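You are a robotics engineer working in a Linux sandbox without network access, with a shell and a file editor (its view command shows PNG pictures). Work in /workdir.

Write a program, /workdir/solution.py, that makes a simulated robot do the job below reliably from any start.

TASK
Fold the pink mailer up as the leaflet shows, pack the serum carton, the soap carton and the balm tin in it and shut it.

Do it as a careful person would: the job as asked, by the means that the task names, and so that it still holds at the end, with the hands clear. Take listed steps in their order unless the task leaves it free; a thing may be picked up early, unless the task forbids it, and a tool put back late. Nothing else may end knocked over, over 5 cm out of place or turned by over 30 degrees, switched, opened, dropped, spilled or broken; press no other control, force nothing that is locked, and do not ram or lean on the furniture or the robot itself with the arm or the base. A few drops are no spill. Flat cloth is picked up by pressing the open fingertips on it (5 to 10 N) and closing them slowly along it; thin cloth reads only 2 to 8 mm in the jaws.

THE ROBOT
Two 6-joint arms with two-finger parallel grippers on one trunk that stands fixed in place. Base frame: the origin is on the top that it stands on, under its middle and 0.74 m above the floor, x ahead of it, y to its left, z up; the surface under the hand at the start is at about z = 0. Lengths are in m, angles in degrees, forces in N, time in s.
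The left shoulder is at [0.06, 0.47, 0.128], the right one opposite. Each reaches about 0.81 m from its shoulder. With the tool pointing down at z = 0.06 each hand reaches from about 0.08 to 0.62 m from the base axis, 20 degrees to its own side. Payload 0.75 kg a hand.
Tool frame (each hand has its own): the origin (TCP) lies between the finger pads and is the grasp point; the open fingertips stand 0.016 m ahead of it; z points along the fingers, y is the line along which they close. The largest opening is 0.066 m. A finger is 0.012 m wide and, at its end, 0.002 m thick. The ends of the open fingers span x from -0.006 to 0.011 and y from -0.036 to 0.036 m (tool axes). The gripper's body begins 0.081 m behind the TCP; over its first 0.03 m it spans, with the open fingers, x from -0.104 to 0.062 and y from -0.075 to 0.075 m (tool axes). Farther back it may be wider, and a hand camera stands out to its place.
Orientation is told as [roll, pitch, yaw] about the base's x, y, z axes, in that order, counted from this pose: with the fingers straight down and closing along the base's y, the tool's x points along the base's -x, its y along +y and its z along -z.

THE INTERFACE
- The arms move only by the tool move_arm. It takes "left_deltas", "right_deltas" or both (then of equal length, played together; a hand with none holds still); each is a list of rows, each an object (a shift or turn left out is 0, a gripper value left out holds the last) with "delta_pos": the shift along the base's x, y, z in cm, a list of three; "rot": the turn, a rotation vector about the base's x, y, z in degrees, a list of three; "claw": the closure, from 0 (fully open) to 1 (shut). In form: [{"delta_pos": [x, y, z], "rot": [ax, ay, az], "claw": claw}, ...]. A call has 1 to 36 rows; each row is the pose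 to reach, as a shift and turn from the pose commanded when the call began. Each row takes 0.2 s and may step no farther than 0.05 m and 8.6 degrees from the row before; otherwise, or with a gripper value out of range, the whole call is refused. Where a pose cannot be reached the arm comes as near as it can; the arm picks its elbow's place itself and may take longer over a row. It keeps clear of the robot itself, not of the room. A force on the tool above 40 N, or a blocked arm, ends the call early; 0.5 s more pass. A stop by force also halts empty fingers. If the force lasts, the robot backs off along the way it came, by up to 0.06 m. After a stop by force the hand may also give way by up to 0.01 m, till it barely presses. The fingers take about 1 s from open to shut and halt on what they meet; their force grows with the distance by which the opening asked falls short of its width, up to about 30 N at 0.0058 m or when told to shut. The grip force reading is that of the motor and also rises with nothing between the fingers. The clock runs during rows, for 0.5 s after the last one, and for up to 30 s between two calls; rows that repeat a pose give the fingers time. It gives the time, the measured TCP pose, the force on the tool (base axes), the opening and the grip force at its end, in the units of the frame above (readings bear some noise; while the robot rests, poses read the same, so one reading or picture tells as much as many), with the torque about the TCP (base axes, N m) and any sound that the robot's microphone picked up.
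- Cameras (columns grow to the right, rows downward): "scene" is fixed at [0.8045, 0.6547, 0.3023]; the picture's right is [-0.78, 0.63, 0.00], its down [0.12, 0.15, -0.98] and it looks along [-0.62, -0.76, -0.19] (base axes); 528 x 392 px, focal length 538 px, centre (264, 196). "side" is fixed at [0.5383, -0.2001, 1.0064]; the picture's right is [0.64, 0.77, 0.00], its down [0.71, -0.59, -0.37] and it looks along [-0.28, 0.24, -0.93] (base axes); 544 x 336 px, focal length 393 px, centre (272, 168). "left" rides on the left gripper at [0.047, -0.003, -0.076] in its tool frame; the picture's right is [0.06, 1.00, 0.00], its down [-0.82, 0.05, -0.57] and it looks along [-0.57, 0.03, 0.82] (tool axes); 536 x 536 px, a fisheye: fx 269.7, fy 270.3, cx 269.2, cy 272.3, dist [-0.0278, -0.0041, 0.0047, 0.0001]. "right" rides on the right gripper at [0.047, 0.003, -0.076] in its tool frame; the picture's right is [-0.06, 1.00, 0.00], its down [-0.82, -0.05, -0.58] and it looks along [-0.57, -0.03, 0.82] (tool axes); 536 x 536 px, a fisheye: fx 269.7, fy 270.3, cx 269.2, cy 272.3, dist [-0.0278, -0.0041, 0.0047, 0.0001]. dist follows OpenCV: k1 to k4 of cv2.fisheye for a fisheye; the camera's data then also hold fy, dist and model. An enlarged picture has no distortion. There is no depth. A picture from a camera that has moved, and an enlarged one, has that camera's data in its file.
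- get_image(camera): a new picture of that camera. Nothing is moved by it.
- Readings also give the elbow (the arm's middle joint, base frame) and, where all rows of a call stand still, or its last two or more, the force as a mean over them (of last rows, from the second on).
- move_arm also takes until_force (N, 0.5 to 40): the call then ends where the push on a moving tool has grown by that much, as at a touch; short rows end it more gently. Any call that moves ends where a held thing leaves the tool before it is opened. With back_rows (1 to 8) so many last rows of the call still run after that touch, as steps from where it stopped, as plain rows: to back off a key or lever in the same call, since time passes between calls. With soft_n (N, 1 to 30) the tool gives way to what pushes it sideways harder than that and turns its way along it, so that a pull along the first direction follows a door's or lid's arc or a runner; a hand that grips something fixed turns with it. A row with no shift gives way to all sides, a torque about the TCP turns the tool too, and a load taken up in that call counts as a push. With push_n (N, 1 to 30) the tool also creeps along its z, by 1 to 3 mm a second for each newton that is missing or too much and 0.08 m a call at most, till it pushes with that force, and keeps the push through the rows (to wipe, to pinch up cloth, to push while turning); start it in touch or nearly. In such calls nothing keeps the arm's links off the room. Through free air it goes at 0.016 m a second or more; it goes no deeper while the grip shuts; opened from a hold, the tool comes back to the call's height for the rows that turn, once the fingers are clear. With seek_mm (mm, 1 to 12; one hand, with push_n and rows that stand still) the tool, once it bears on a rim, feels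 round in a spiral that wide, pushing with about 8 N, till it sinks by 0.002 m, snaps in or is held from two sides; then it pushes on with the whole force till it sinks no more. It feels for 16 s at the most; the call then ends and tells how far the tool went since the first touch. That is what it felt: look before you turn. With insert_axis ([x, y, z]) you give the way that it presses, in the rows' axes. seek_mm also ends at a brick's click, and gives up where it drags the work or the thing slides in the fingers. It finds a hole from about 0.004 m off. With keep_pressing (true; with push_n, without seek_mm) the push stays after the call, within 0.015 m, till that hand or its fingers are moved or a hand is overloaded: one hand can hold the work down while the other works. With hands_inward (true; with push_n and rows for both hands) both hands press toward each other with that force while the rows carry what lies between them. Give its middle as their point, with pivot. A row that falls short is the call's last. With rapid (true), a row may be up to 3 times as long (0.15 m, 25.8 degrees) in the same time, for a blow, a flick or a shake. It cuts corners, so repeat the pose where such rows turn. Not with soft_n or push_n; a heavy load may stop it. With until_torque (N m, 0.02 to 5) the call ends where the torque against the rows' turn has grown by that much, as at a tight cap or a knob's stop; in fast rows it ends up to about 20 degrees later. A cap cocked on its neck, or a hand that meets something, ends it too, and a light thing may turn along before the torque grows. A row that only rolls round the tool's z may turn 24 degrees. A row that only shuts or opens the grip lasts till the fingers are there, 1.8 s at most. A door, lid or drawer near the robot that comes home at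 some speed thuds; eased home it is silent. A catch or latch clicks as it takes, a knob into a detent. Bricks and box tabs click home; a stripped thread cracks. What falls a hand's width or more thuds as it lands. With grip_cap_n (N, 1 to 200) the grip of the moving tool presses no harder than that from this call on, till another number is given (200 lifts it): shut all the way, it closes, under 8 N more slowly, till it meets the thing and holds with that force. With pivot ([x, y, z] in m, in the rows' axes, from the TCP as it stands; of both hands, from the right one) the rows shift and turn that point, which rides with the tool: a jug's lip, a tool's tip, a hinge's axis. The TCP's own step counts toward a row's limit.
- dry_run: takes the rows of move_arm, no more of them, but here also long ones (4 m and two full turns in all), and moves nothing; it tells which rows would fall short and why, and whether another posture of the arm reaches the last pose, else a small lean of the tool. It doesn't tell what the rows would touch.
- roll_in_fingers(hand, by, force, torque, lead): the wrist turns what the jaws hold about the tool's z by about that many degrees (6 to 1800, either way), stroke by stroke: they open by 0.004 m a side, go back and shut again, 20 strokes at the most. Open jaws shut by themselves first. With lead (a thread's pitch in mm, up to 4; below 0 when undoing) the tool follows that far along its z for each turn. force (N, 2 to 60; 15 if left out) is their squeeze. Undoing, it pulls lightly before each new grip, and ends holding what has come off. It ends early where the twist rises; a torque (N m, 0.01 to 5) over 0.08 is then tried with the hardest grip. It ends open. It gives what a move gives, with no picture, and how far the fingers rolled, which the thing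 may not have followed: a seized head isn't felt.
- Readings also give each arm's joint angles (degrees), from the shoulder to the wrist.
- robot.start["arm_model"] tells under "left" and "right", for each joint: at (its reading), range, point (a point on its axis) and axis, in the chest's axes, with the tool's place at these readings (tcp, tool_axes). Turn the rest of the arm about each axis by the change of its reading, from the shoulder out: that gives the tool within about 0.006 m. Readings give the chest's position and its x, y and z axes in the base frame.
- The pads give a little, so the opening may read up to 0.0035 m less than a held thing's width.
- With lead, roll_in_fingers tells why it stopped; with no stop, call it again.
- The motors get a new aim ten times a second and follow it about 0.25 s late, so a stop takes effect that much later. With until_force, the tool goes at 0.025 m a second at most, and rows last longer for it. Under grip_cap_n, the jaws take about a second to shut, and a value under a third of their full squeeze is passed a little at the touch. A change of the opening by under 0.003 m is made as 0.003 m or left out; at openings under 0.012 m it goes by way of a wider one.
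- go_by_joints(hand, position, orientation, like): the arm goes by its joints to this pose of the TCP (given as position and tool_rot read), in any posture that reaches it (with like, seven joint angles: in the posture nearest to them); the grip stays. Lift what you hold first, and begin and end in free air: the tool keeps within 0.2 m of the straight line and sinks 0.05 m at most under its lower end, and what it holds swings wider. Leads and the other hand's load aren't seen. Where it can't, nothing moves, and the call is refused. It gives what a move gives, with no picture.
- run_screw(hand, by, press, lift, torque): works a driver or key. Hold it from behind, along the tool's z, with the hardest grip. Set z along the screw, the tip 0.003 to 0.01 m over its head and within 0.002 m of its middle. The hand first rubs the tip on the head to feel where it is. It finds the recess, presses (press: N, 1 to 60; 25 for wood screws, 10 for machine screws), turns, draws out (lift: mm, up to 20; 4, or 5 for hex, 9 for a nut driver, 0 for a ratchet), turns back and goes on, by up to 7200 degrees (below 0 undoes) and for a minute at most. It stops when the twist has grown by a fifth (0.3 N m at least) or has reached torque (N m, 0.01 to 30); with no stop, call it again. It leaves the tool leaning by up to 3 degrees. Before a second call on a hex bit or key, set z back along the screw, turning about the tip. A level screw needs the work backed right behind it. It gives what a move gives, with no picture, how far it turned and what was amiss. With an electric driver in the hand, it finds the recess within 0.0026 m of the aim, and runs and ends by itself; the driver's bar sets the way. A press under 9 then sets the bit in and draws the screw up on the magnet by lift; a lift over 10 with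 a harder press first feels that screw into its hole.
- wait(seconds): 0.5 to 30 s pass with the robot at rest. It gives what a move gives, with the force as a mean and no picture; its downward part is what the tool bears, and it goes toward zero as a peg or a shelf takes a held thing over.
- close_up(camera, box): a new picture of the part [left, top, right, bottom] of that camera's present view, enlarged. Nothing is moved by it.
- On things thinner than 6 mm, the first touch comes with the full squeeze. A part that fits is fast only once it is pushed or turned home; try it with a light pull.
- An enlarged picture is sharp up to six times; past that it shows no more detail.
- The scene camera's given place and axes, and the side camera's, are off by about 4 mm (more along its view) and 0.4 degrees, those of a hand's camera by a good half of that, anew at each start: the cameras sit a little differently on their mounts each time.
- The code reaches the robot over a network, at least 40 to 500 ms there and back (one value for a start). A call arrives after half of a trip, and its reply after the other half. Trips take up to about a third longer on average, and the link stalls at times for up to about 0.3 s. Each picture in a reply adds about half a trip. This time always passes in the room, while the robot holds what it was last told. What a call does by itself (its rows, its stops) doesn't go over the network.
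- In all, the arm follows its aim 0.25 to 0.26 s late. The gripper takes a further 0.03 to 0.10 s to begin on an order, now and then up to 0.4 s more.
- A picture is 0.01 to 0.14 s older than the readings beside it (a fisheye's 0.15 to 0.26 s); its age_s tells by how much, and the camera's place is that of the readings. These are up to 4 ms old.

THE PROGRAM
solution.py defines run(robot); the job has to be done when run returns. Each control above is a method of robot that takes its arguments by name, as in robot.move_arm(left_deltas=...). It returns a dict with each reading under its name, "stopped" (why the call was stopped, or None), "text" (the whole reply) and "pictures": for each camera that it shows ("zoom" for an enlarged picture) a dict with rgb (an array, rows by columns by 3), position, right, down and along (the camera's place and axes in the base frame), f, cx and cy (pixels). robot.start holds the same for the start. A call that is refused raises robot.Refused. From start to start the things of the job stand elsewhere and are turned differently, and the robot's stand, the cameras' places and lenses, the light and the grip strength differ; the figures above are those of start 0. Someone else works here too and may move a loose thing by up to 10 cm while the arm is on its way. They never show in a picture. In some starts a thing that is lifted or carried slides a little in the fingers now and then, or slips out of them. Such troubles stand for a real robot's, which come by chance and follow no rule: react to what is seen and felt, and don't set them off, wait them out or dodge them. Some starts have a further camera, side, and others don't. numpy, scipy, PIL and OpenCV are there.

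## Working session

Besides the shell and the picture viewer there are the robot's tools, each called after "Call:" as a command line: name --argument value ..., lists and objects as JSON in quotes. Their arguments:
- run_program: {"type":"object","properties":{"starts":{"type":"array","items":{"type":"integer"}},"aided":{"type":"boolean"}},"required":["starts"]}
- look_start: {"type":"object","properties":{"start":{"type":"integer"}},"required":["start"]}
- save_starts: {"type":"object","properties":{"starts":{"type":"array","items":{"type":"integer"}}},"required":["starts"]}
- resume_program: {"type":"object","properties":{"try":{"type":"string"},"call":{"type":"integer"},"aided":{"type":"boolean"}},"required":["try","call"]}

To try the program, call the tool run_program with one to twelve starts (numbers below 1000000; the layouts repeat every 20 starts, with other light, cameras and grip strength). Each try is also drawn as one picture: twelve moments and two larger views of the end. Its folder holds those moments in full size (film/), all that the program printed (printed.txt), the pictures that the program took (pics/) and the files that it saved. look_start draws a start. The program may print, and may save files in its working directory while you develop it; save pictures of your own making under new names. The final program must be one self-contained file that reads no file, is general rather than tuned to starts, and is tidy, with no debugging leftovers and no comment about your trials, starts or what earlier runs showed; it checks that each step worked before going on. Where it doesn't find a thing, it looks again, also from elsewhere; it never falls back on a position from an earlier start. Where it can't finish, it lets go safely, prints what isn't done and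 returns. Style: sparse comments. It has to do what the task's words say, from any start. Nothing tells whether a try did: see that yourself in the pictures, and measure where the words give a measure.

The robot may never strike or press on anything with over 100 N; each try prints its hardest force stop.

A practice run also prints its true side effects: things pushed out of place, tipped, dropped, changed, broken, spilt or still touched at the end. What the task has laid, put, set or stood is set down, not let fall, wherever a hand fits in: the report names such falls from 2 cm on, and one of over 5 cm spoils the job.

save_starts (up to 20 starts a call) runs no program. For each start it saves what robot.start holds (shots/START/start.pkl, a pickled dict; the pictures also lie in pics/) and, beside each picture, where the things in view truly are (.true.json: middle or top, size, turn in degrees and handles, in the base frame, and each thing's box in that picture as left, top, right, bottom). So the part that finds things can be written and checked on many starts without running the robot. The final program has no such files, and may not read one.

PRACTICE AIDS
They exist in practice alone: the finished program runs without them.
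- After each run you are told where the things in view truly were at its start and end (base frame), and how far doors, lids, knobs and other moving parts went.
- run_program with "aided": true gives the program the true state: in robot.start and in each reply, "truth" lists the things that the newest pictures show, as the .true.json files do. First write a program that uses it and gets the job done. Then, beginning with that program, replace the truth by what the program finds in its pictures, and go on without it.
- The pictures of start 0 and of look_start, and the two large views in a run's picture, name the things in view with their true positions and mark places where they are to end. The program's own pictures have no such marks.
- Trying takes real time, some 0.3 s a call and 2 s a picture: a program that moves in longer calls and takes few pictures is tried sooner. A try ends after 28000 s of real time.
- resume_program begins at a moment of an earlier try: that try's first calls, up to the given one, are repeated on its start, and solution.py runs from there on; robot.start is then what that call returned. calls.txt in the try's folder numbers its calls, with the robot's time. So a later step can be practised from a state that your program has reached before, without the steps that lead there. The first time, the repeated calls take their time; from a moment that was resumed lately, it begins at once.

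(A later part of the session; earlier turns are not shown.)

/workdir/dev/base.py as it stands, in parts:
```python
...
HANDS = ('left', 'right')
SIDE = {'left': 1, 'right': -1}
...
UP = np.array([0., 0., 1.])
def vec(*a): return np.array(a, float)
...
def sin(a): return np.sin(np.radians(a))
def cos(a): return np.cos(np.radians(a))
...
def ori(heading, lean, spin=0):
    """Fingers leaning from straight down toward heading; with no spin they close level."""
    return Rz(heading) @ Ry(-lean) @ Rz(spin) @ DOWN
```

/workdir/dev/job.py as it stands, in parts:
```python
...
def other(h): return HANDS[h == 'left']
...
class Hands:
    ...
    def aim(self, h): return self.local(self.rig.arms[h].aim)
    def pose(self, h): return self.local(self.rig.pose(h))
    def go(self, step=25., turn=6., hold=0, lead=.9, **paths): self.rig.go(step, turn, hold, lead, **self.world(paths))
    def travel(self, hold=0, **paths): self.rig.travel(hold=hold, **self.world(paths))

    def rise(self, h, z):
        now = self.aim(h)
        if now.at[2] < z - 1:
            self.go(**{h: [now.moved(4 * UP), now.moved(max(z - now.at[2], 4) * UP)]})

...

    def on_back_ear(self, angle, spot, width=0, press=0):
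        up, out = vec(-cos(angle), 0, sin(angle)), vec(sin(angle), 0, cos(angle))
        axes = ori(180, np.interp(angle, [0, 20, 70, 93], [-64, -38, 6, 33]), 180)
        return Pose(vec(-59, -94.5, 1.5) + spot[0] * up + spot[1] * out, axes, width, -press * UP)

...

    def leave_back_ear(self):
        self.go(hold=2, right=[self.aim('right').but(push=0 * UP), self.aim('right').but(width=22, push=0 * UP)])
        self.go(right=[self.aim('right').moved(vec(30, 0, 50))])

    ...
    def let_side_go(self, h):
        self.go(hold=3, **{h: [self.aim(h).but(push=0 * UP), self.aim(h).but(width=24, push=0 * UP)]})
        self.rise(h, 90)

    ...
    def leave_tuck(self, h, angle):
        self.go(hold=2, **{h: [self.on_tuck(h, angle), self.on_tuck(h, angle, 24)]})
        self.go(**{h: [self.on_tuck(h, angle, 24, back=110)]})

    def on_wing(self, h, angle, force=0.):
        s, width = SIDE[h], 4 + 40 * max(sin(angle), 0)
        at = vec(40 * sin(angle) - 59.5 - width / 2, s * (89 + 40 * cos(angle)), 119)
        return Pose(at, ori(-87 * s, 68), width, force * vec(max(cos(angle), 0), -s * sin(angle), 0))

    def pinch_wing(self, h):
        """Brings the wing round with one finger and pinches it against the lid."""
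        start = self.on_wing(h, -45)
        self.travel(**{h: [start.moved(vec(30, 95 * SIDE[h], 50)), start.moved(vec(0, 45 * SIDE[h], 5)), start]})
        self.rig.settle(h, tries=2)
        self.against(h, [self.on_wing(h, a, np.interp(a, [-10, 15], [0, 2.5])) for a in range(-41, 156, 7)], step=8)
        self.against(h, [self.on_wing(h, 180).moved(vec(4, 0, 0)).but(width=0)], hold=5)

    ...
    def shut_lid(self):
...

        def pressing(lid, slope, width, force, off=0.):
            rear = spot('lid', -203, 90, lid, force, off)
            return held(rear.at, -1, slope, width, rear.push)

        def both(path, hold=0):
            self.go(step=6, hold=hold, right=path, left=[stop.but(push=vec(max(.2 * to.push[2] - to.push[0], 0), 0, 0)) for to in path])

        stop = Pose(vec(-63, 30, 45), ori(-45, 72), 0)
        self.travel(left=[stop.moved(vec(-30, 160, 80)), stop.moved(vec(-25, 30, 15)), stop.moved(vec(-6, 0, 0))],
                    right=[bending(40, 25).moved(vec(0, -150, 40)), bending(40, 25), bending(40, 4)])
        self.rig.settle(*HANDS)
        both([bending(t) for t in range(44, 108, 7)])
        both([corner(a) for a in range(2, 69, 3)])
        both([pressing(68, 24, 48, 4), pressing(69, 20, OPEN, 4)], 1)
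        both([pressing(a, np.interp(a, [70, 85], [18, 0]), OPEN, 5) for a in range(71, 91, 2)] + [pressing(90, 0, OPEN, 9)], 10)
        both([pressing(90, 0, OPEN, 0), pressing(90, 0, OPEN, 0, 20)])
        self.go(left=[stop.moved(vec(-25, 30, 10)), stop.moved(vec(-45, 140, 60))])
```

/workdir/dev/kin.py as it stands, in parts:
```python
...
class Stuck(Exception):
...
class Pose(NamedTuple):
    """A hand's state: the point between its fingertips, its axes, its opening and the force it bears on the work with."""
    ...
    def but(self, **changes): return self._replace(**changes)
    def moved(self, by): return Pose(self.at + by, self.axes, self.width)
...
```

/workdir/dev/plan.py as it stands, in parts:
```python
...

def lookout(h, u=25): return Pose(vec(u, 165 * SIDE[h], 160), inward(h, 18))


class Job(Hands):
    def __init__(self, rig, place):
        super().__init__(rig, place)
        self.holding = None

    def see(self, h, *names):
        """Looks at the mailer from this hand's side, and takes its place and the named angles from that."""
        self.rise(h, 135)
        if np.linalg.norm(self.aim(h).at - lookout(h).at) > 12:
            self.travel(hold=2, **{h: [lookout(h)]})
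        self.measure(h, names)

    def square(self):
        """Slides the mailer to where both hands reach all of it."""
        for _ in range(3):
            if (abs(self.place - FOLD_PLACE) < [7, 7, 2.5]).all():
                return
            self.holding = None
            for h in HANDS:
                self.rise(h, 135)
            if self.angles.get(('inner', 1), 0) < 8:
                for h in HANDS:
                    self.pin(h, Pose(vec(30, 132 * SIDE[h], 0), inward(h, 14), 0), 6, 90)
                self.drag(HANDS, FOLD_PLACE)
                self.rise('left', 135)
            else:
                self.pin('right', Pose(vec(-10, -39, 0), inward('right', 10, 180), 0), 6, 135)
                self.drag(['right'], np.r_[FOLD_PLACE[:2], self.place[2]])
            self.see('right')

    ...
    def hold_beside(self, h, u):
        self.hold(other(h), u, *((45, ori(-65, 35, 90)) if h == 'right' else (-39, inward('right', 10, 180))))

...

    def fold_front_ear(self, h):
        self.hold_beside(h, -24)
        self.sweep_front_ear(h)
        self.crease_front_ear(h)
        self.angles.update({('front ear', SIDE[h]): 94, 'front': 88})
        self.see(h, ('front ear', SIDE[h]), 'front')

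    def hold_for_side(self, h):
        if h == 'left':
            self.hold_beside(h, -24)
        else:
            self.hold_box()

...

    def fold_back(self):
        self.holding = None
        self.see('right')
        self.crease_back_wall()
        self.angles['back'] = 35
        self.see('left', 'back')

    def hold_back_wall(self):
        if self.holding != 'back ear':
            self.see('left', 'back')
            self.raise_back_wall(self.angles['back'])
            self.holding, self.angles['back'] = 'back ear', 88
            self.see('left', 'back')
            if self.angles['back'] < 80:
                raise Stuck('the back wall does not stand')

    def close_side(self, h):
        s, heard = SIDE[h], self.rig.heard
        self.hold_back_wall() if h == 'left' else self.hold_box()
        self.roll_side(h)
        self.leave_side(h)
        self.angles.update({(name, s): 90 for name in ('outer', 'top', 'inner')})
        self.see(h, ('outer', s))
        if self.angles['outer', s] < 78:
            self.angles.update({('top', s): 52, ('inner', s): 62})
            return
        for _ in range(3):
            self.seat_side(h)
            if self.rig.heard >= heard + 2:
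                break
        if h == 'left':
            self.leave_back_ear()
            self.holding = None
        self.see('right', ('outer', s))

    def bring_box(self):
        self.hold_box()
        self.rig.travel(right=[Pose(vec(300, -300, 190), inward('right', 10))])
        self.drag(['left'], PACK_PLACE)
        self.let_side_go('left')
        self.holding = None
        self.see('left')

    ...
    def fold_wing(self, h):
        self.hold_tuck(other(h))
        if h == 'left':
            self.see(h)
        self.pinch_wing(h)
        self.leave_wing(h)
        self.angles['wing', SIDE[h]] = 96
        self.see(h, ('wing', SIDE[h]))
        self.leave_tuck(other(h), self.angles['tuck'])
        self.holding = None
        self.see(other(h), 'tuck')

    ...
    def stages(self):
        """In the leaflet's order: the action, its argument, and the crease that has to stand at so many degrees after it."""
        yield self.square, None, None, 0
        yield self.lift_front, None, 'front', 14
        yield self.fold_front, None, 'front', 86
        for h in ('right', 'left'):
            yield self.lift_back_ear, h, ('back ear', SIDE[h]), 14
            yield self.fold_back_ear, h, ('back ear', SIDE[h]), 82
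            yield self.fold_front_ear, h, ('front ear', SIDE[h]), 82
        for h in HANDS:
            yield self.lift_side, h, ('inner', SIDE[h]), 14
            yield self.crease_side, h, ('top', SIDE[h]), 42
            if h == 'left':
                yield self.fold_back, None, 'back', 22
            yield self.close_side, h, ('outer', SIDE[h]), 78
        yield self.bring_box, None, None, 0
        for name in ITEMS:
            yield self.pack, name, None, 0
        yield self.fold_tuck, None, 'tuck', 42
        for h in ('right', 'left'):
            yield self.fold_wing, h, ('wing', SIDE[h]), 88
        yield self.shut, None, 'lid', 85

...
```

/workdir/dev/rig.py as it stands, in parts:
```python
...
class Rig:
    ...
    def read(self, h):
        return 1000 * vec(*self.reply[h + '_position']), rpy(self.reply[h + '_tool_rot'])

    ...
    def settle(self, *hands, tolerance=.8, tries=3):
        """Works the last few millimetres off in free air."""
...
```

View /workdir/v/a.png

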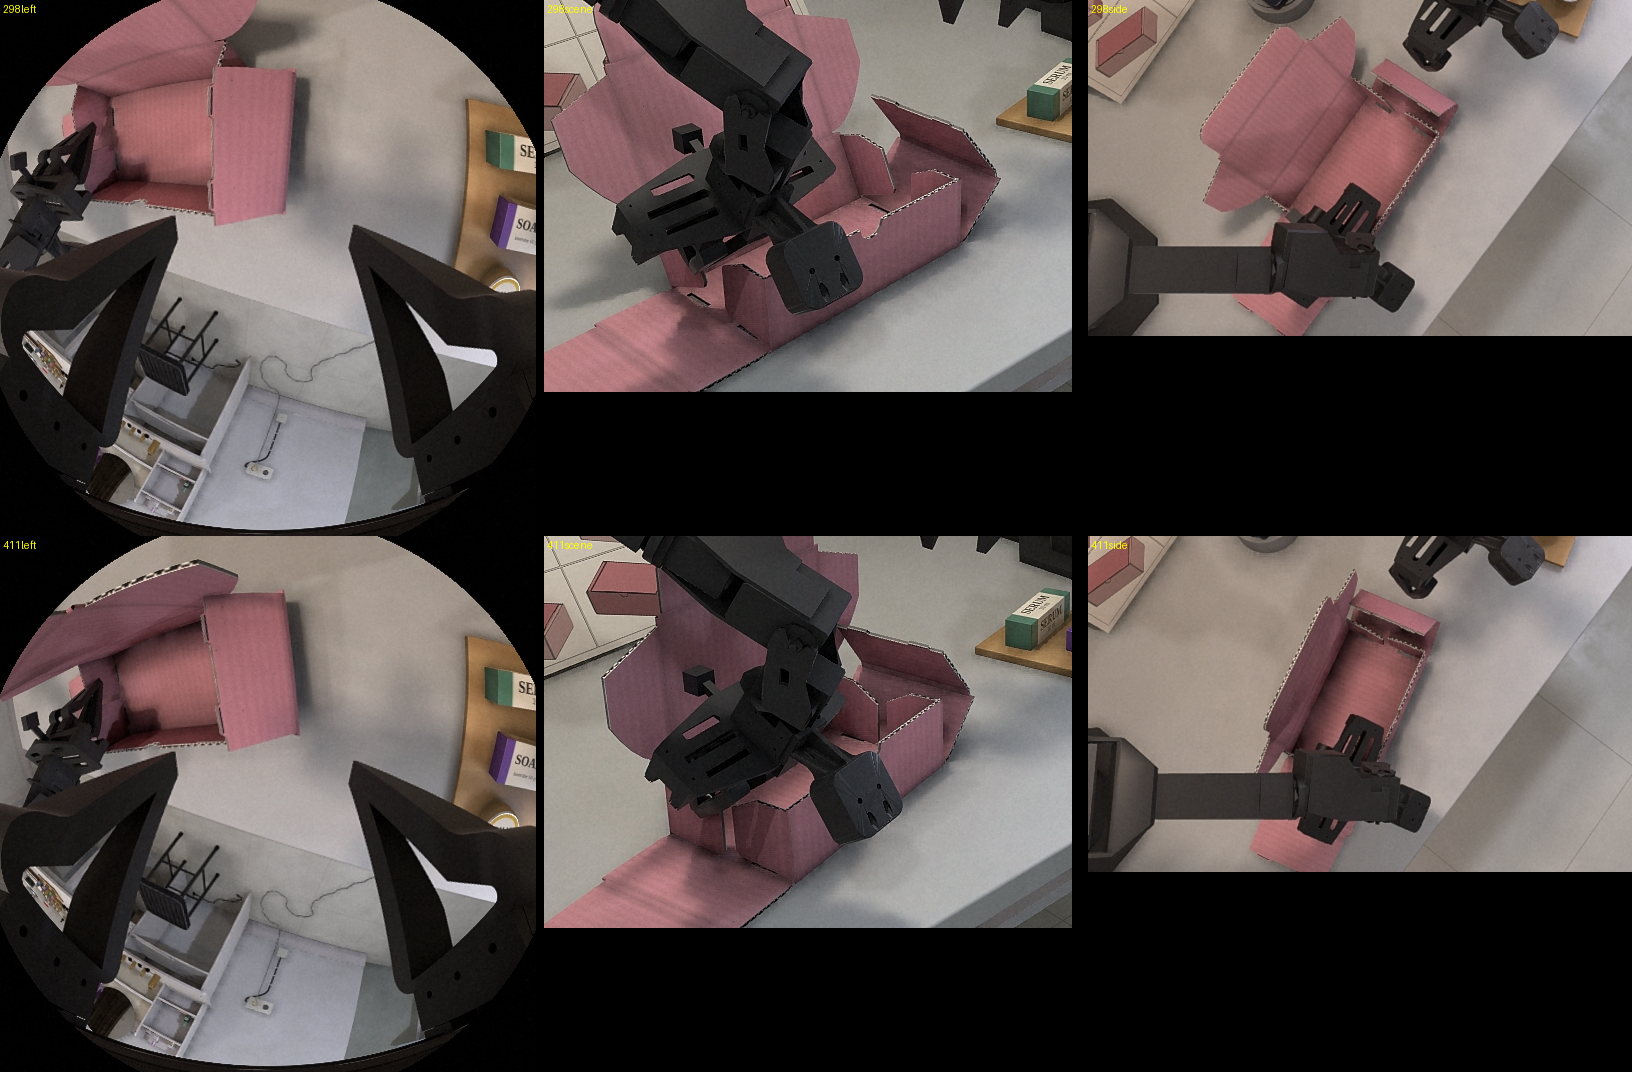

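```bash
cd /workdir; cat runs/063_start7/printed.txt | tail -20; ./tr "'063_start7',-75,9999,full=False" | grep -v "settle\|rise\|land" | cut -c1-230 | head -70
```

```text
calibrated 14 [ 254.4 -118.4    5.2] 0.7
Starting this step anew: shut a hand fell short of its aim
STUCK in shut a hand fell short of its aim
491 pack:1022 |L [-17 201 18] d[-0.5 -0.2 -0.3] F[-1 -1 1] P[0 0 0] w55.1
492 pack:1023 |L [-18 202 16] d[-1.3 0.8 -1.7] F[0 0 4] P[0 0 0] w27.9
493 pack:1026 |L [-15 201 96] d[1.1 0.2 -1.9] F[0 0 -2] P[0 0 0] w27.9
494 pack:1027 |L [-2 -40 98] d[-1.7 1.7 -0.2] F[-2 4 -2] P[0 0 0] w27.9
496    see [238.3 -13.3   0.2] 
498 pack:1029 |L [-10 -52 45] d[0.5 0. 1.4] F[1 -1 1] P[0 0 0] w27.9
502 pack:1031 |L [-9 -53 14] d[1.1 -0.8 1.8] F[0 -1 0] P[0 0 0] w27.9
503 pack:1032 |L [-9 -52 14] d[0.6 0.1 0.1] F[0 1 0] P[0 0 0] w33.8
504 pack:1033 |L [7 -36 108] d[2.1 0.7 -1.1] F[0 0 -1] P[0 0 0] w33.8
506 pack/see:878 |L [26 164 160] d[1.4 -0.6 0.1] F[1 -2 0] P[0 0 0] w66.1
508    see [238.3 -13.3   0.2] 
510 fold_tuck/hold_tuck/take_tuck:790 |L [-59 50 251] d[-0.2 0.3 1.4] F[0 -1 1] P[0 0 0] w39.8
511 fold_tuck/hold_tuck/take_tuck:791 |L [-57 10 193] d[1.7 -0.5 1. ] F[0 0 1] P[0 0 0] w39.8
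515 fold_tuck/hold_tuck/take_tuck:793 |L [-56 10 195] d[2.6 -0.2 2.4] F[1 -4 0] P[0 0 0] w1.8 lid=2
516 fold_tuck/hold_tuck:1040 |L [-58 10 195] d[1.4 -0.3 2.7] F[1 -4 9] P[0 0 -8] w1.8
517 fold_tuck/crease_tuck:796 |L [-41 10 172] d[2.6 0.3 -0.6] F[3 -4 7] P[0 0 -8] w1.8 tuck=105
518 fold_tuck/crease_tuck:797 |L [-47 11 187] d[-0.8 0.8 1.3] F[1 -4 8] P[0 0 -8] w2.0 tuck=57 lid=0
519 fold_tuck/see:878 |R [26 -165 163] d[0.9 -0.2 2.7] F[-1 -2 0] P[0 0 0] w65.5
521    see [237.1 -12.4  -0.1] 
523 fold_wing/pinch_wing:811 |R [-88 -117 117] d[1.7 0.4 -1.6] F[-1 -1 0] P[0 0 0] w4.5
526 fold_wing/pinch_wing:592 |L [-47 10 187] d[-2.2 1.4 1.4] F[0 -1 8] P[0 -1 -8] w2.0 |R [-52 -54 122] d[0.9 -0.9 2.9] F[0 -3 1] P[0 1 0] w18.7 wi-=156
527 fold_wing/pinch_wing:592 |L [-47 11 187] d[-2.1 2. 1.4] F[0 2 9] P[0 0 -8] w2.0 |R [-57 -51 122] d[0.7 -1.5 2.8] F[-1 -8 2] P[0 0 0] w6.7 wi-=172
528 fold_wing/leave_wing:818 |R [-46 -158 146] d[-3.3 0.9 1.7] F[1 1 -1] P[0 0 0] w43.6 wi-=94
529 fold_wing/see:878 |R [26 -165 160] d[0.8 -0.1 -0.1] F[-1 -1 0] P[0 0 0] w66.1
531    see [237.2 -10.8  -0.2] 
533 fold_wing/leave_tuck:800 |L [-47 10 188] d[-0.9 0.2 2.6] F[-1 3 0] P[0 0 0] w23.9 tuck=54
534 fold_wing/leave_tuck:801 |L [30 74 237] d[0.3 0.6 1.8] F[-3 2 0] P[0 0 0] w23.9
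535 fold_wing/see:878 |L [25 164 159] d[0.4 -0.8 -0.5] F[3 -1 1] P[0 0 0] w65.9
537    see [236.9 -10.7  -0.1] 
539 fold_wing/hold_tuck/take_tuck:790 |R [0 -50 221] d[-0.9 0.6 1.8] F[2 2 1] P[0 0 0] w39.4
540 fold_wing/hold_tuck/take_tuck:791 |R [-46 -10 187] d[0.4 0.4 1.1] F[0 0 0] P[0 0 0] w39.4
542 fold_wing/hold_tuck/take_tuck:793 |R [-47 -10 185] d[-1.4 -0.1 -1.2] F[0 -1 3] P[0 0 0] w1.8
543 fold_wing/hold_tuck:1040 |R [-48 -10 185] d[-2.1 -0.4 -1.3] F[0 -1 12] P[0 0 -8] w1.8 tuck=56
545    see [237.3 -10.3   0.2] 
547 fold_wing/pinch_wing:811 |L [-90 118 118] d[-0.6 1.1 -0.7] F[0 2 1] P[0 0 0] w5.0
550 fold_wing/pinch_wing:592 |L [-42 72 96] d[10.7 19.1 -22.5] F[-4 35 0] P[0 -1 0] w21.6 |R [-34 -25 183] d[11.9 -14.6 -2.4] F[4 -25 17] P[0 1 -8] w2.2 M[9. -14.9 2.9] wi+=93 back=91
551 fold_wing/pinch_wing:592 |L [-52 50 118] d[5.8 1. -0.5] F[1 4 0] P[0 0 0] w0.0 |R [-50 -14 183] d[-3.2 -4.1 -3.2] F[-1 -6 10] P[0 0 -8] w2.3 M[9.7 -0.2 7.4] wi+=159 tuck=62
552 fold_wing/leave_wing:818 |L [-42 158 144] d[-0. -1.3 0. ] F[0 -3 -1] P[0 0 0] w44.3 M[8.7 4. 8. ] tuck=65 lid=-4 wi+=88 back=89
553 fold_wing/see:878 |L [25 164 160] d[0.1 -0.8 0.4] F[-1 2 -1] P[0 0 0] w66.1 M[8.7 4. 8. ]
555    see [246.   -6.3   8.2] 
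557 fold_wing/leave_tuck:800 |R [-46 -11 185] d[-0.3 -0.9 -0.5] F[-3 -2 0] P[0 0 0] w24.1 tuck=54 lid=-1
558 fold_wing/leave_tuck:801 |R [27 -75 239] d[0.3 -1.5 0.2] F[-3 -1 -1] P[0 0 0] w24.1
559 fold_wing/see:878 |R [26 -165 160] d[1.4 0.2 0.3] F[2 1 0] P[0 0 0] w66.1
561    see [247.3  -7.    9. ] 
563 shut/shut_lid:846 |L [-89 65 62] d[-19.7 34.9 17.3] F[1 1 1] P[0 0 0] w0.0 |R [-83 15 216] d[-15.5 -0.2 16. ] F[0 -2 -1] P[0 0 0] w45.4
564 let_go:1096 |L [-89 63 62] d[-0.7 -1.8 -0.7] F[0 1 0] P[0 0 0] w16.0
```

View /workdir/runs/063_start1/film.png

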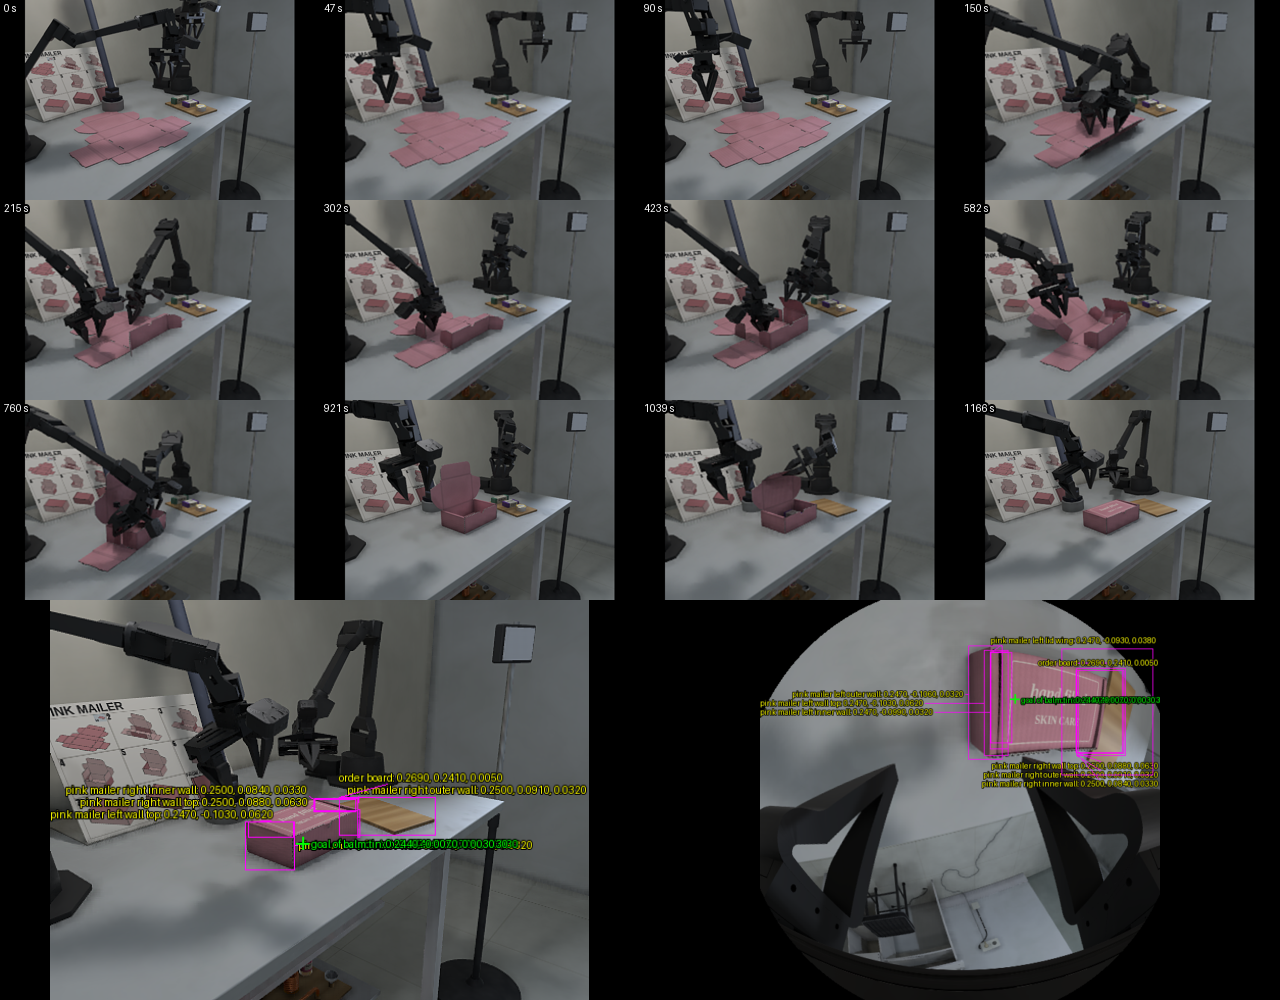

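```bash
cd /workdir; for s in 1 7; do echo == $s; ./tr "'063_start$s',0,9999,only='close_side',full=False" | grep -v "settle\|rise\|land\|back_ear:68\|take_side" | cut -c1-250 | tail -34; done
```

```text
== 1
428 close_side/roll_side:754 |L [7 96 10] d[-1.3 0.8 -3.3] F[1 -3 0] P[0 0 -5] w8.2 |R [-26 -96 30] d[-1.8 -1.7 -0.7] F[-2 0 8] P[0 -2 -10] w1.7
429 close_side/leave_side:758 |L [8 96 13] d[-0.4 1.1 -0.4] F[-1 -1 -1] P[0 0 -4] w12.2
430 close_side/leave_side:759 |L [8 92 22] d[0.5 -3.4 9.1] F[0 -3 -1] P[0 0 0] w24.1
431 close_side/leave_side:760 |L [9 89 96] d[0.7 -6.4 10.7] F[0 -1 -1] P[0 0 0] w24.1 wi+=3
433 close_side/see/jump:189
434 close_side/see:878 |L [24 164 159] d[-1.3 -1.4 -1.1] F[1 -3 0] P[0 0 0] w65.6
436    see [ 280. -129.   12.] 
438 close_side/seat_side:765 |L [15 92 91] d[0.7 0.7 0.6] F[-1 4 0] P[0 0 0] w0.0
439 close_side/seat_side:766 |L [14 91 73] d[0.1 -0.4 0.6] F[0 -1 1] P[0 0 0] w0.0
440 close_side/seat_side:768 |L [14 91 63] d[0. 0.1 -1.9] F[1 -4 20] P[0 0 -20] w0.0 to+=87 in+=94 CLICK2
441 close_side/seat_side:769 |L [14 92 88] d[-0.5 1.4 -2. ] F[0 3 -2] P[0 0 0] w0.0
442 close_side/leave_back_ear:697 |R [-26 -95 31] d[1.3 -0.9 -0.1] F[0 -2 -2] P[0 0 0] w21.8
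443 close_side/leave_back_ear:698 |R [4 -92 86] d[1.4 2.2 4.7] F[-1 -1 0] P[0 0 0] w21.8
445 close_side/see/jump:189
446 close_side/see:878 |R [25 -164 161] d[0.3 1.2 0.6] F[1 1 1] P[0 0 0] w66.0
448    see [ 280.  -129.2   12.2] 
491 close_side/roll_side:748 |R [9 -174 52] d[0.9 -0.6 0.6] F[0 0 0] P[0 0 0] w50.3
492 close_side/roll_side:749 |R [8 -117 52] d[-0. 0.7 1.3] F[0 -1 0] P[0 1 1] w50.3 to-=72 in-=25 ou-=64
493 close_side/roll_side:750 |R [9 -83 68] d[0.7 0.1 0.4] F[-2 -4 -1] P[0 3 0] w50.7 to-=56 in-=22 ou-=90
494 close_side/roll_side:751 |R [9 -76 57] d[0.7 0.1 1. ] F[-1 -2 0] P[0 2 0] w58.5 to-=59
495 close_side/roll_side/along_side:592 |L [6 96 27] d[-1.3 2.1 -3.5] F[0 -3 12] P[0 2 -6] w8.5 |R [9 -84 34] d[0.5 -2.7 -1.6] F[-2 1 1] P[0 -3 -3] w38.1 in-=49 to-=91 ou-=88
496 close_side/roll_side:753 |R [8 -81 14] d[0.1 -0.5 -1.3] F[1 -1 3] P[0 0 -3] w38.1 in-=52 to-=98
497 close_side/roll_side:754 |R [9 -95 12] d[0.5 0.5 -0.7] F[5 3 4] P[0 0 -5] w8.2 ou-=90 in-=111 to-=69
498 close_side/leave_side:758 |R [7 -96 11] d[-1.3 -0.7 -1.7] F[2 2 0] P[0 0 -4] w12.2 in-=102 to-=78
499 close_side/leave_side:759 |R [6 -96 11] d[-1.8 -1.2 -1.6] F[0 0 0] P[0 0 0] w24.1
500 close_side/leave_side:760 |R [8 -94 85] d[0.5 1.2 -0.2] F[0 1 -1] P[0 0 0] w24.1
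502 close_side/see:878 |R [26 -164 160] d[0.8 0.8 0.2] F[2 1 0] P[0 0 0] w66.0
504    see [ 280.2 -127.2   12. ] 
506 close_side/seat_side:765 |R [14 -92 91] d[0.1 -0.5 1. ] F[-2 -1 0] P[0 0 0] w0.0
507 close_side/seat_side:766 |R [14 -91 72] d[0.3 0. 0.5] F[1 -1 0] P[0 0 0] w0.0
508 close_side/seat_side:768 |R [14 -90 64] d[0.5 0.6 -1.4] F[4 2 28] P[0 0 -20] w0.0 to-=94 in-=87 CLICK2
509 close_side/seat_side:769 |R [14 -90 89] d[-0.5 1.1 -0.8] F[-1 0 -1] P[0 0 0] w0.0
511 close_side/see:878 |R [26 -164 160] d[1.2 1.2 0.1] F[3 1 0] P[0 0 0] w65.6
513    see [ 280.2 -127.2   12. ] 
== 7
314 close_side/roll_side:753 |L [9 82 8] d[0.7 1.9 -6.6] F[1 1 1] P[0 0 -3] w39.2 M[2.6 -1.1 -1.4] in+=89 to+=65
315 close_side/roll_side:754 |L [4 95 4] d[-4. -0. -9.4] F[0 -6 0] P[0 0 -5] w8.3 ou+=90 in+=111 to+=69 frea-=92
316 close_side/leave_side:758 |L [4 97 4] d[-4. 2. -8.8] F[0 -5 0] P[0 0 -4] w12.6
317 close_side/leave_side:759 |L [8 99 8] d[-0.2 3.6 -5.4] F[0 -1 -1] P[0 0 0] w23.6 in+=108
318 close_side/leave_side:760 |L [10 96 83] d[1.9 0.8 -1.9] F[0 2 -1] P[0 0 0] w23.6
320 close_side/see:878 |L [26 164 158] d[0.6 -1. -1.5] F[1 -3 0] P[0 0 0] w66.1
322    see [ 267.4 -125.7    5.9] 
324 close_side/seat_side:765 |L [15 92 91] d[0.8 0.7 1.1] F[-2 4 -1] P[0 0 0] w0.0
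325 close_side/seat_side:766 |L [14 91 68] d[0.5 0.3 -4. ] F[2 -4 2] P[0 0 0] w0.0
329 close_side/seat_side:768 |L [14 90 65] d[-0.4 -0.8 -0.1] F[3 -4 31] P[0 0 -20] w0.0 to+=84 in+=96 CLICK2
330 close_side/seat_side:769 |L [13 91 86] d[-0.8 0.4 -3.6] F[-2 2 -1] P[0 0 0] w0.0 in+=95
331 close_side/leave_back_ear:697 |R [-24 -95 32] d[4.1 -0.4 0.7] F[0 0 0] P[0 0 0] w21.8
332 close_side/leave_back_ear:698 |R [4 -93 85] d[2.6 1.9 4.5] F[0 -1 -1] P[0 0 0] w21.8
334 close_side/see/jump:189
335 close_side/see:878 |R [25 -165 161] d[0.1 -0.3 0.8] F[1 2 1] P[0 0 0] w65.5 back=86
337    see [ 267.3 -125.5    6.1] 
394 close_side/roll_side:748 |R [10 -174 51] d[1.8 -0.9 -0. ] F[0 1 1] P[0 0 0] w49.7
395 close_side/roll_side:749 |R [10 -117 53] d[2. 0.5 1.7] F[-2 -1 1] P[0 1 1] w49.7 to-=69 in-=24 ou-=64
396 close_side/roll_side:750 |R [9 -82 70] d[1.4 0.5 2. ] F[-2 -3 0] P[0 3 0] w49.9 to-=56 ou-=90
397 close_side/roll_side:751 |R [11 -75 59] d[2.6 0.4 2.4] F[-2 -2 0] P[0 2 0] w58.7
398 close_side/roll_side/along_side:592 |L [9 95 33] d[1.5 -0.3 2.5] F[-1 -1 3] P[0 2 -6] w8.5 |R [9 -84 34] d[0.7 -2.3 -1.4] F[-1 1 1] P[0 -3 -3] w38.3 in-=50 to-=89 ou-=88
399 close_side/roll_side:753 |R [7 -82 13] d[-0.7 -1.1 -1.8] F[1 0 2] P[0 0 -3] w38.2 in-=53 to-=98
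400 close_side/roll_side:754 |R [7 -93 11] d[-0.6 1.6 -1.6] F[2 4 0] P[0 0 -5] w8.5 ou-=90 in-=110 to-=70
401 close_side/leave_side:758 |R [7 -95 12] d[-1.1 0.3 -1.5] F[1 2 -1] P[0 0 -4] w12.6 in-=104 to-=76
402 close_side/leave_side:759 |R [7 -96 11] d[-0.8 -1.4 -1.5] F[0 2 -1] P[0 0 0] w23.6
403 close_side/leave_side:760 |R [7 -95 84] d[-0.6 0.4 -0.9] F[1 0 -2] P[0 0 0] w23.6
405 close_side/see:878 |R [24 -166 161] d[-1.1 -0.7 0.5] F[2 1 0] P[0 0 0] w66.1
407    see [ 268.3 -124.2    6. ] 
409 close_side/seat_side:765 |R [14 -93 90] d[0.2 -1.7 0.2] F[-2 -1 -2] P[0 0 0] w0.0 in-=102
410 close_side/seat_side:766 |R [15 -91 73] d[0.7 0.3 0.5] F[0 0 2] P[0 0 0] w0.0 to-=78
414 close_side/seat_side:768 |R [14 -91 64] d[-0.3 0.3 -1.2] F[2 -1 26] P[0 0 -20] w0.0 to-=90 in-=90 CLICK2
415 close_side/seat_side:769 |R [14 -91 90] d[0.2 0.1 -0.1] F[0 0 0] P[0 0 0] w0.0
417 close_side/see:878 |R [26 -164 160] d[0.8 0.5 -0.4] F[1 0 0] P[0 0 0] w65.5 back=89
419    see [ 268.6 -124.2    6.1] 
```

```bash
cd /workdir/dev; python3 - <<'E'
import re
j=open('job.py').read()
a=j.index("    def on_back_ear(");b=j.index("    def leave_back_ear(")
j=j[:a]+'''    def on_back_ear(self, angle, width=0, press=0):
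        up, out = vec(-cos(angle), 0, sin(angle)), vec(sin(angle), 0, cos(angle))
        axes = ori(180, np.interp(angle, [0, 20, 70, 93], [-64, -38, 6, 27]), 180)
        return Pose(vec(-59, -94.5, 1.5) + 9 * up + 44 * out, axes, width, -press * UP)

    def raise_back_wall(self, angle):
        """Swings the wall up by its ear, gripped so near the hinge that pressing down holds the mailer in place."""
        grip = self.on_back_ear(angle, 24)
        self.travel(right=[grip.moved(80 * UP), grip.moved(45 * UP)])
        self.go(step=12, right=[grip])
        self.rig.settle('right')
        self.go(hold=4, right=[grip.but(width=0)])
        self.go(step=4, turn=4, hold=2,
                right=[self.on_back_ear(a, 0, np.interp(a, [70, 93], [12, 14])) for a in np.linspace(angle, 93, 19)])

'''+j[b:]
j=j.replace('''        self.go(right=[self.aim('right').moved(vec(30, 0, 50))])''','''        self.go(right=[self.aim('right').moved(vec(15, 0, 75))])''')
j=j.replace("s, width = SIDE[h], 4 + 40 * max(sin(angle), 0)","s, width = SIDE[h], 12 + 40 * max(sin(angle), 0)")
j=j.replace("[self.on_wing(h, 180).moved(vec(4, 0, 0)).but(width=0)]","[self.on_wing(h, 180).moved(vec(8, 0, 0)).but(width=0)]")
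j=j.replace("stop = Pose(vec(-63, 30, 45), ori(-45, 72), 0)","stop = Pose(vec(-63, 32, 45), ori(-47 - np.clip(self.place[2], -8, 8), 72), 0)")
j=j.replace("left=[stop.moved(vec(-30, 160, 80)), stop.moved(vec(-25, 30, 15)), stop.moved(vec(-6, 0, 0))]","left=[stop.moved(vec(-30, 160, 80)), stop.moved(vec(-20, 40, 15)), stop.moved(vec(-6, 0, 0))]")
j=j.replace("self.go(left=[stop.moved(vec(-25, 30, 10)), stop","self.go(left=[stop.moved(vec(-20, 40, 10)), stop")
open('job.py','w').write(j)
p=open('plan.py').read()
a=p.index("    def fold_back(self)");b=p.index("    def close_side(")
p=p[:a]+'''    def hold_back_wall(self):
        for _ in range(3):
            if self.holding != 'back ear':
                self.holding = None
                self.see('right', 'back')
                self.raise_back_wall(self.angles.get('back', 0))
                self.holding, self.angles['back'] = 'back ear', 91
            self.see('left', 'back')
            if self.angles['back'] > 83:
                return
            self.release()
        raise Stuck('the back wall does not stand')

    def release(self):
        if self.holding == 'back ear':
            self.leave_back_ear()
            if self.angles.get(('outer', 1), 0) < 78:
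                self.angles['back'] = .55 * self.angles['back'] - 5
        elif self.holding == 'wall':
            self.let_side_go('left')
        elif self.holding in (('tuck', 'left'), ('tuck', 'right')):
            self.leave_tuck(self.holding[1], self.angles.get('tuck', 0))
        self.holding = None

'''+p[b:]
p=p.replace('''        if h == 'left':
            self.leave_back_ear()
            self.holding = None
''','''        if h == 'left':
            self.release()
''')
p=p.replace('''        self.let_side_go('left')
        self.holding = None
        self.see('left')''','''        self.release()
        self.see('left')''')
p=p.replace('''        self.leave_tuck(other(h), self.angles['tuck'])
        self.holding = None
''','''        self.release()
''')
p=p.replace('''    def fold_front_ear(self, h):
        self.hold_beside(h, -24)''','''    def fold_front_ear(self, h):
        self.hold_for_side(h)''')
p=p.replace('''            yield self.fold_front_ear, h, ('front ear', SIDE[h]), 82
        for h in HANDS:
''','''        for h in HANDS:
            yield self.fold_front_ear, h, ('front ear', SIDE[h]), 82
''')
p=p.replace('''            if h == 'left':
                yield self.fold_back, None, 'back', 22
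''','')
p=p.replace('''        self.holding = None
        for h in HANDS:
            now = self.pose(h)''','''        self.release()
        for h in HANDS:
            now = self.pose(h)''')
p=p.replace('''        self.rise(h, 135)
        if np.linalg.norm(self.aim(h).at - lookout(h).at) > 12:
            self.travel(hold=2, **{h: [lookout(h)]})
''','''        self.rise(h, 135)
        spot = lookout(h, -25 if any(name[0] == 'back ear' for name in names) else 25)
        if np.linalg.norm(self.aim(h).at - spot.at) > (12 if names else 60):
            self.travel(hold=2, **{h: [spot]})
''')
p=p.replace("def lookout(h, u=25)","def lookout(h, u)")
open('plan.py','w').write(p)
E
cd ..; ./mk "aided=('measure','find')"; python3 dev/sim.py 2>&1 | awk '/== (fold_back_ear_left|fold_front_ear|close_side_left|fold_wing|shut)/{p=1} /== (lift_side|bring|crease)/{p=0} p' | cut -c1-150
```

```text
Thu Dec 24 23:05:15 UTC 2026
== fold_back_ear_left
! 64 fold left 1 from baea+ row 4 at [ 5. 25.  0.]
! 64 fold hands clear by 13 at row 20
! 65 fold hands clear by 15 at row 0

== fold_front_ear_left
! 74 sweep_front_ear left 1 from frea+ row 8 at [ 12. -12. -20.]
! 77 crease_front_ear left 3 from frea+ row 5 at [ 10.  35. -16.]
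! 78 crease_front_ear left 1 from front row 2 at [ 14.  -3. -28.]

== close_side_left
! 108 hold_back_wall/raise_back_wall right 1 from baea- row 0 at [-7.  4. -4.]
! 109 hold_back_wall/raise_back_wall right 1 from baea- row 1 at [-7.  4. -4.]
! 112 roll_side left 1 from in+ row 4 at [-16. -39. -24.]
! 113 roll_side left 0 from in+ row 6 at [ -8.  28. -36.]
! 114 roll_side left 1 from in+ row 1 at [ 19.  32. -44.]
! 115 roll_side/along_side left 1 from in+ row 5 at [-25.  45. -44.]
! 115 roll_side/along_side right 1 from baea- row 0 at [ -4.   1. -12.]
! 116 roll_side left 1 from in+ row 5 at [  6.  43. -72.]
! 117 roll_side left 1 from frea+ row 8 at [-23.  -4. -40.]
! 118 leave_side left 1 from frea+ row 0 at [-5. -6. -0.]
! 119 leave_side left 2 from in+ row 0 at [-27.  36. -48.]
! 120 leave_side left 1 from in+ row 0 at [-30.  17. -56.]
! 126 seat_side left 1 from in+ row 0 at [ 2.  1. -8.]
! 130 seat_side left 1 from in+ row 0 at [ 2.  1. -8.]
! 134 seat_side left 1 from in+ row 0 at [ 2.  1. -8.]
! 135 release/leave_back_ear right 1 from baea- row 0 at [ -4.   1. -12.]

== fold_front_ear_right
! 139 take_side/travel/travel left 3 from tuck row 1 at [ 33.  75. -88.]
! 140 hold_for_side/hold_box/take_side left 4 from lid row 0 at [  58.  -11. -104.]
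! 141 hold_for_side/hold_box/take_side left 1 from ou+ row 0 at [ 2.  0. -4.]
! 142 hold_for_side/hold_box/take_side left 1 from ou+ row 0 at [ 2.  0. -4.]
! 144 sweep_front_ear right 1 from frea- row 10 at [-10.   1. -12.]
! 147 crease_front_ear right 1 from frea- row 4 at [  6. -33.  -4.]
! 148 crease_front_ear right 1 from front row 2 at [  3.  -2. -16.]
! 148 crease_front_ear hands clear by 14 at row 2
! 150 crease_front_ear right 3 from frea- row 5 at [  9. -34. -12.]

== fold_wing_right
! 251 pinch_wing left 0 from tuck row 13 at [ 24.   5. -68.]
! 251 pinch_wing right 1 from wi- row 6 at [-2. -6. -0.]
! 252 pinch_wing left 0 from tuck row 1 at [ 24.   5. -68.]
! 252 pinch_wing right 1 from lid row 0 at [ 2. -0.  0.]
! 253 leave_wing right 2 from wi- row 0 at [ 32. -11. -80.]
! 255 release/leave_tuck left 0 from tuck row 0 at [ 24.   6. -68.]

== fold_wing_left
! 260 hold_tuck/take_tuck right 1 from tuck row 0 at [ 2.  2. -0.]
! 261 hold_tuck right 1 from tuck row 0 at [2. 2. 0.]
! 263 pinch_wing right 1 from tuck row 19 at [2. 2. 0.]
! 263 pinch_wing left 0 from wi+ row 6 at [ 2.  7. -8.]
! 264 pinch_wing left 1 from lid row 0 at [ -5.   2. -16.]
! 264 pinch_wing right 1 from tuck row 0 at [2. 2. 0.]
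! 265 leave_wing left 2 from wi+ row 0 at [ 24.  11. -80.]
! 267 release/leave_tuck right 1 from tuck row 0 at [ 2.  2. -0.]

== shut
! 271 shut_lid/both right 0 from tuck row 1 at [  5. -25.  -0.]
! 271 shut_lid/both left 2 from back row 1 at [-5.  2.  0.]
! 272 shut_lid/both left 2 from back row 22 at [-5.  2.  0.]
! 272 shut_lid/both right 0 from tuck row 7 at [  5.  22. -52.]
! 273 shut_lid/both left 2 from back row 0 at [-5.  2.  0.]
! 274 shut_lid/both left 2 from back row 0 at [-5.  2.  0.]
! 275 shut_lid/both left 2 from back row 0 at [-5.  2.  0.]
! 275 shut_lid/both right 1 from tuck row 4 at [ -33.   67. -112.]

dry ok 278 calls 623 s
```

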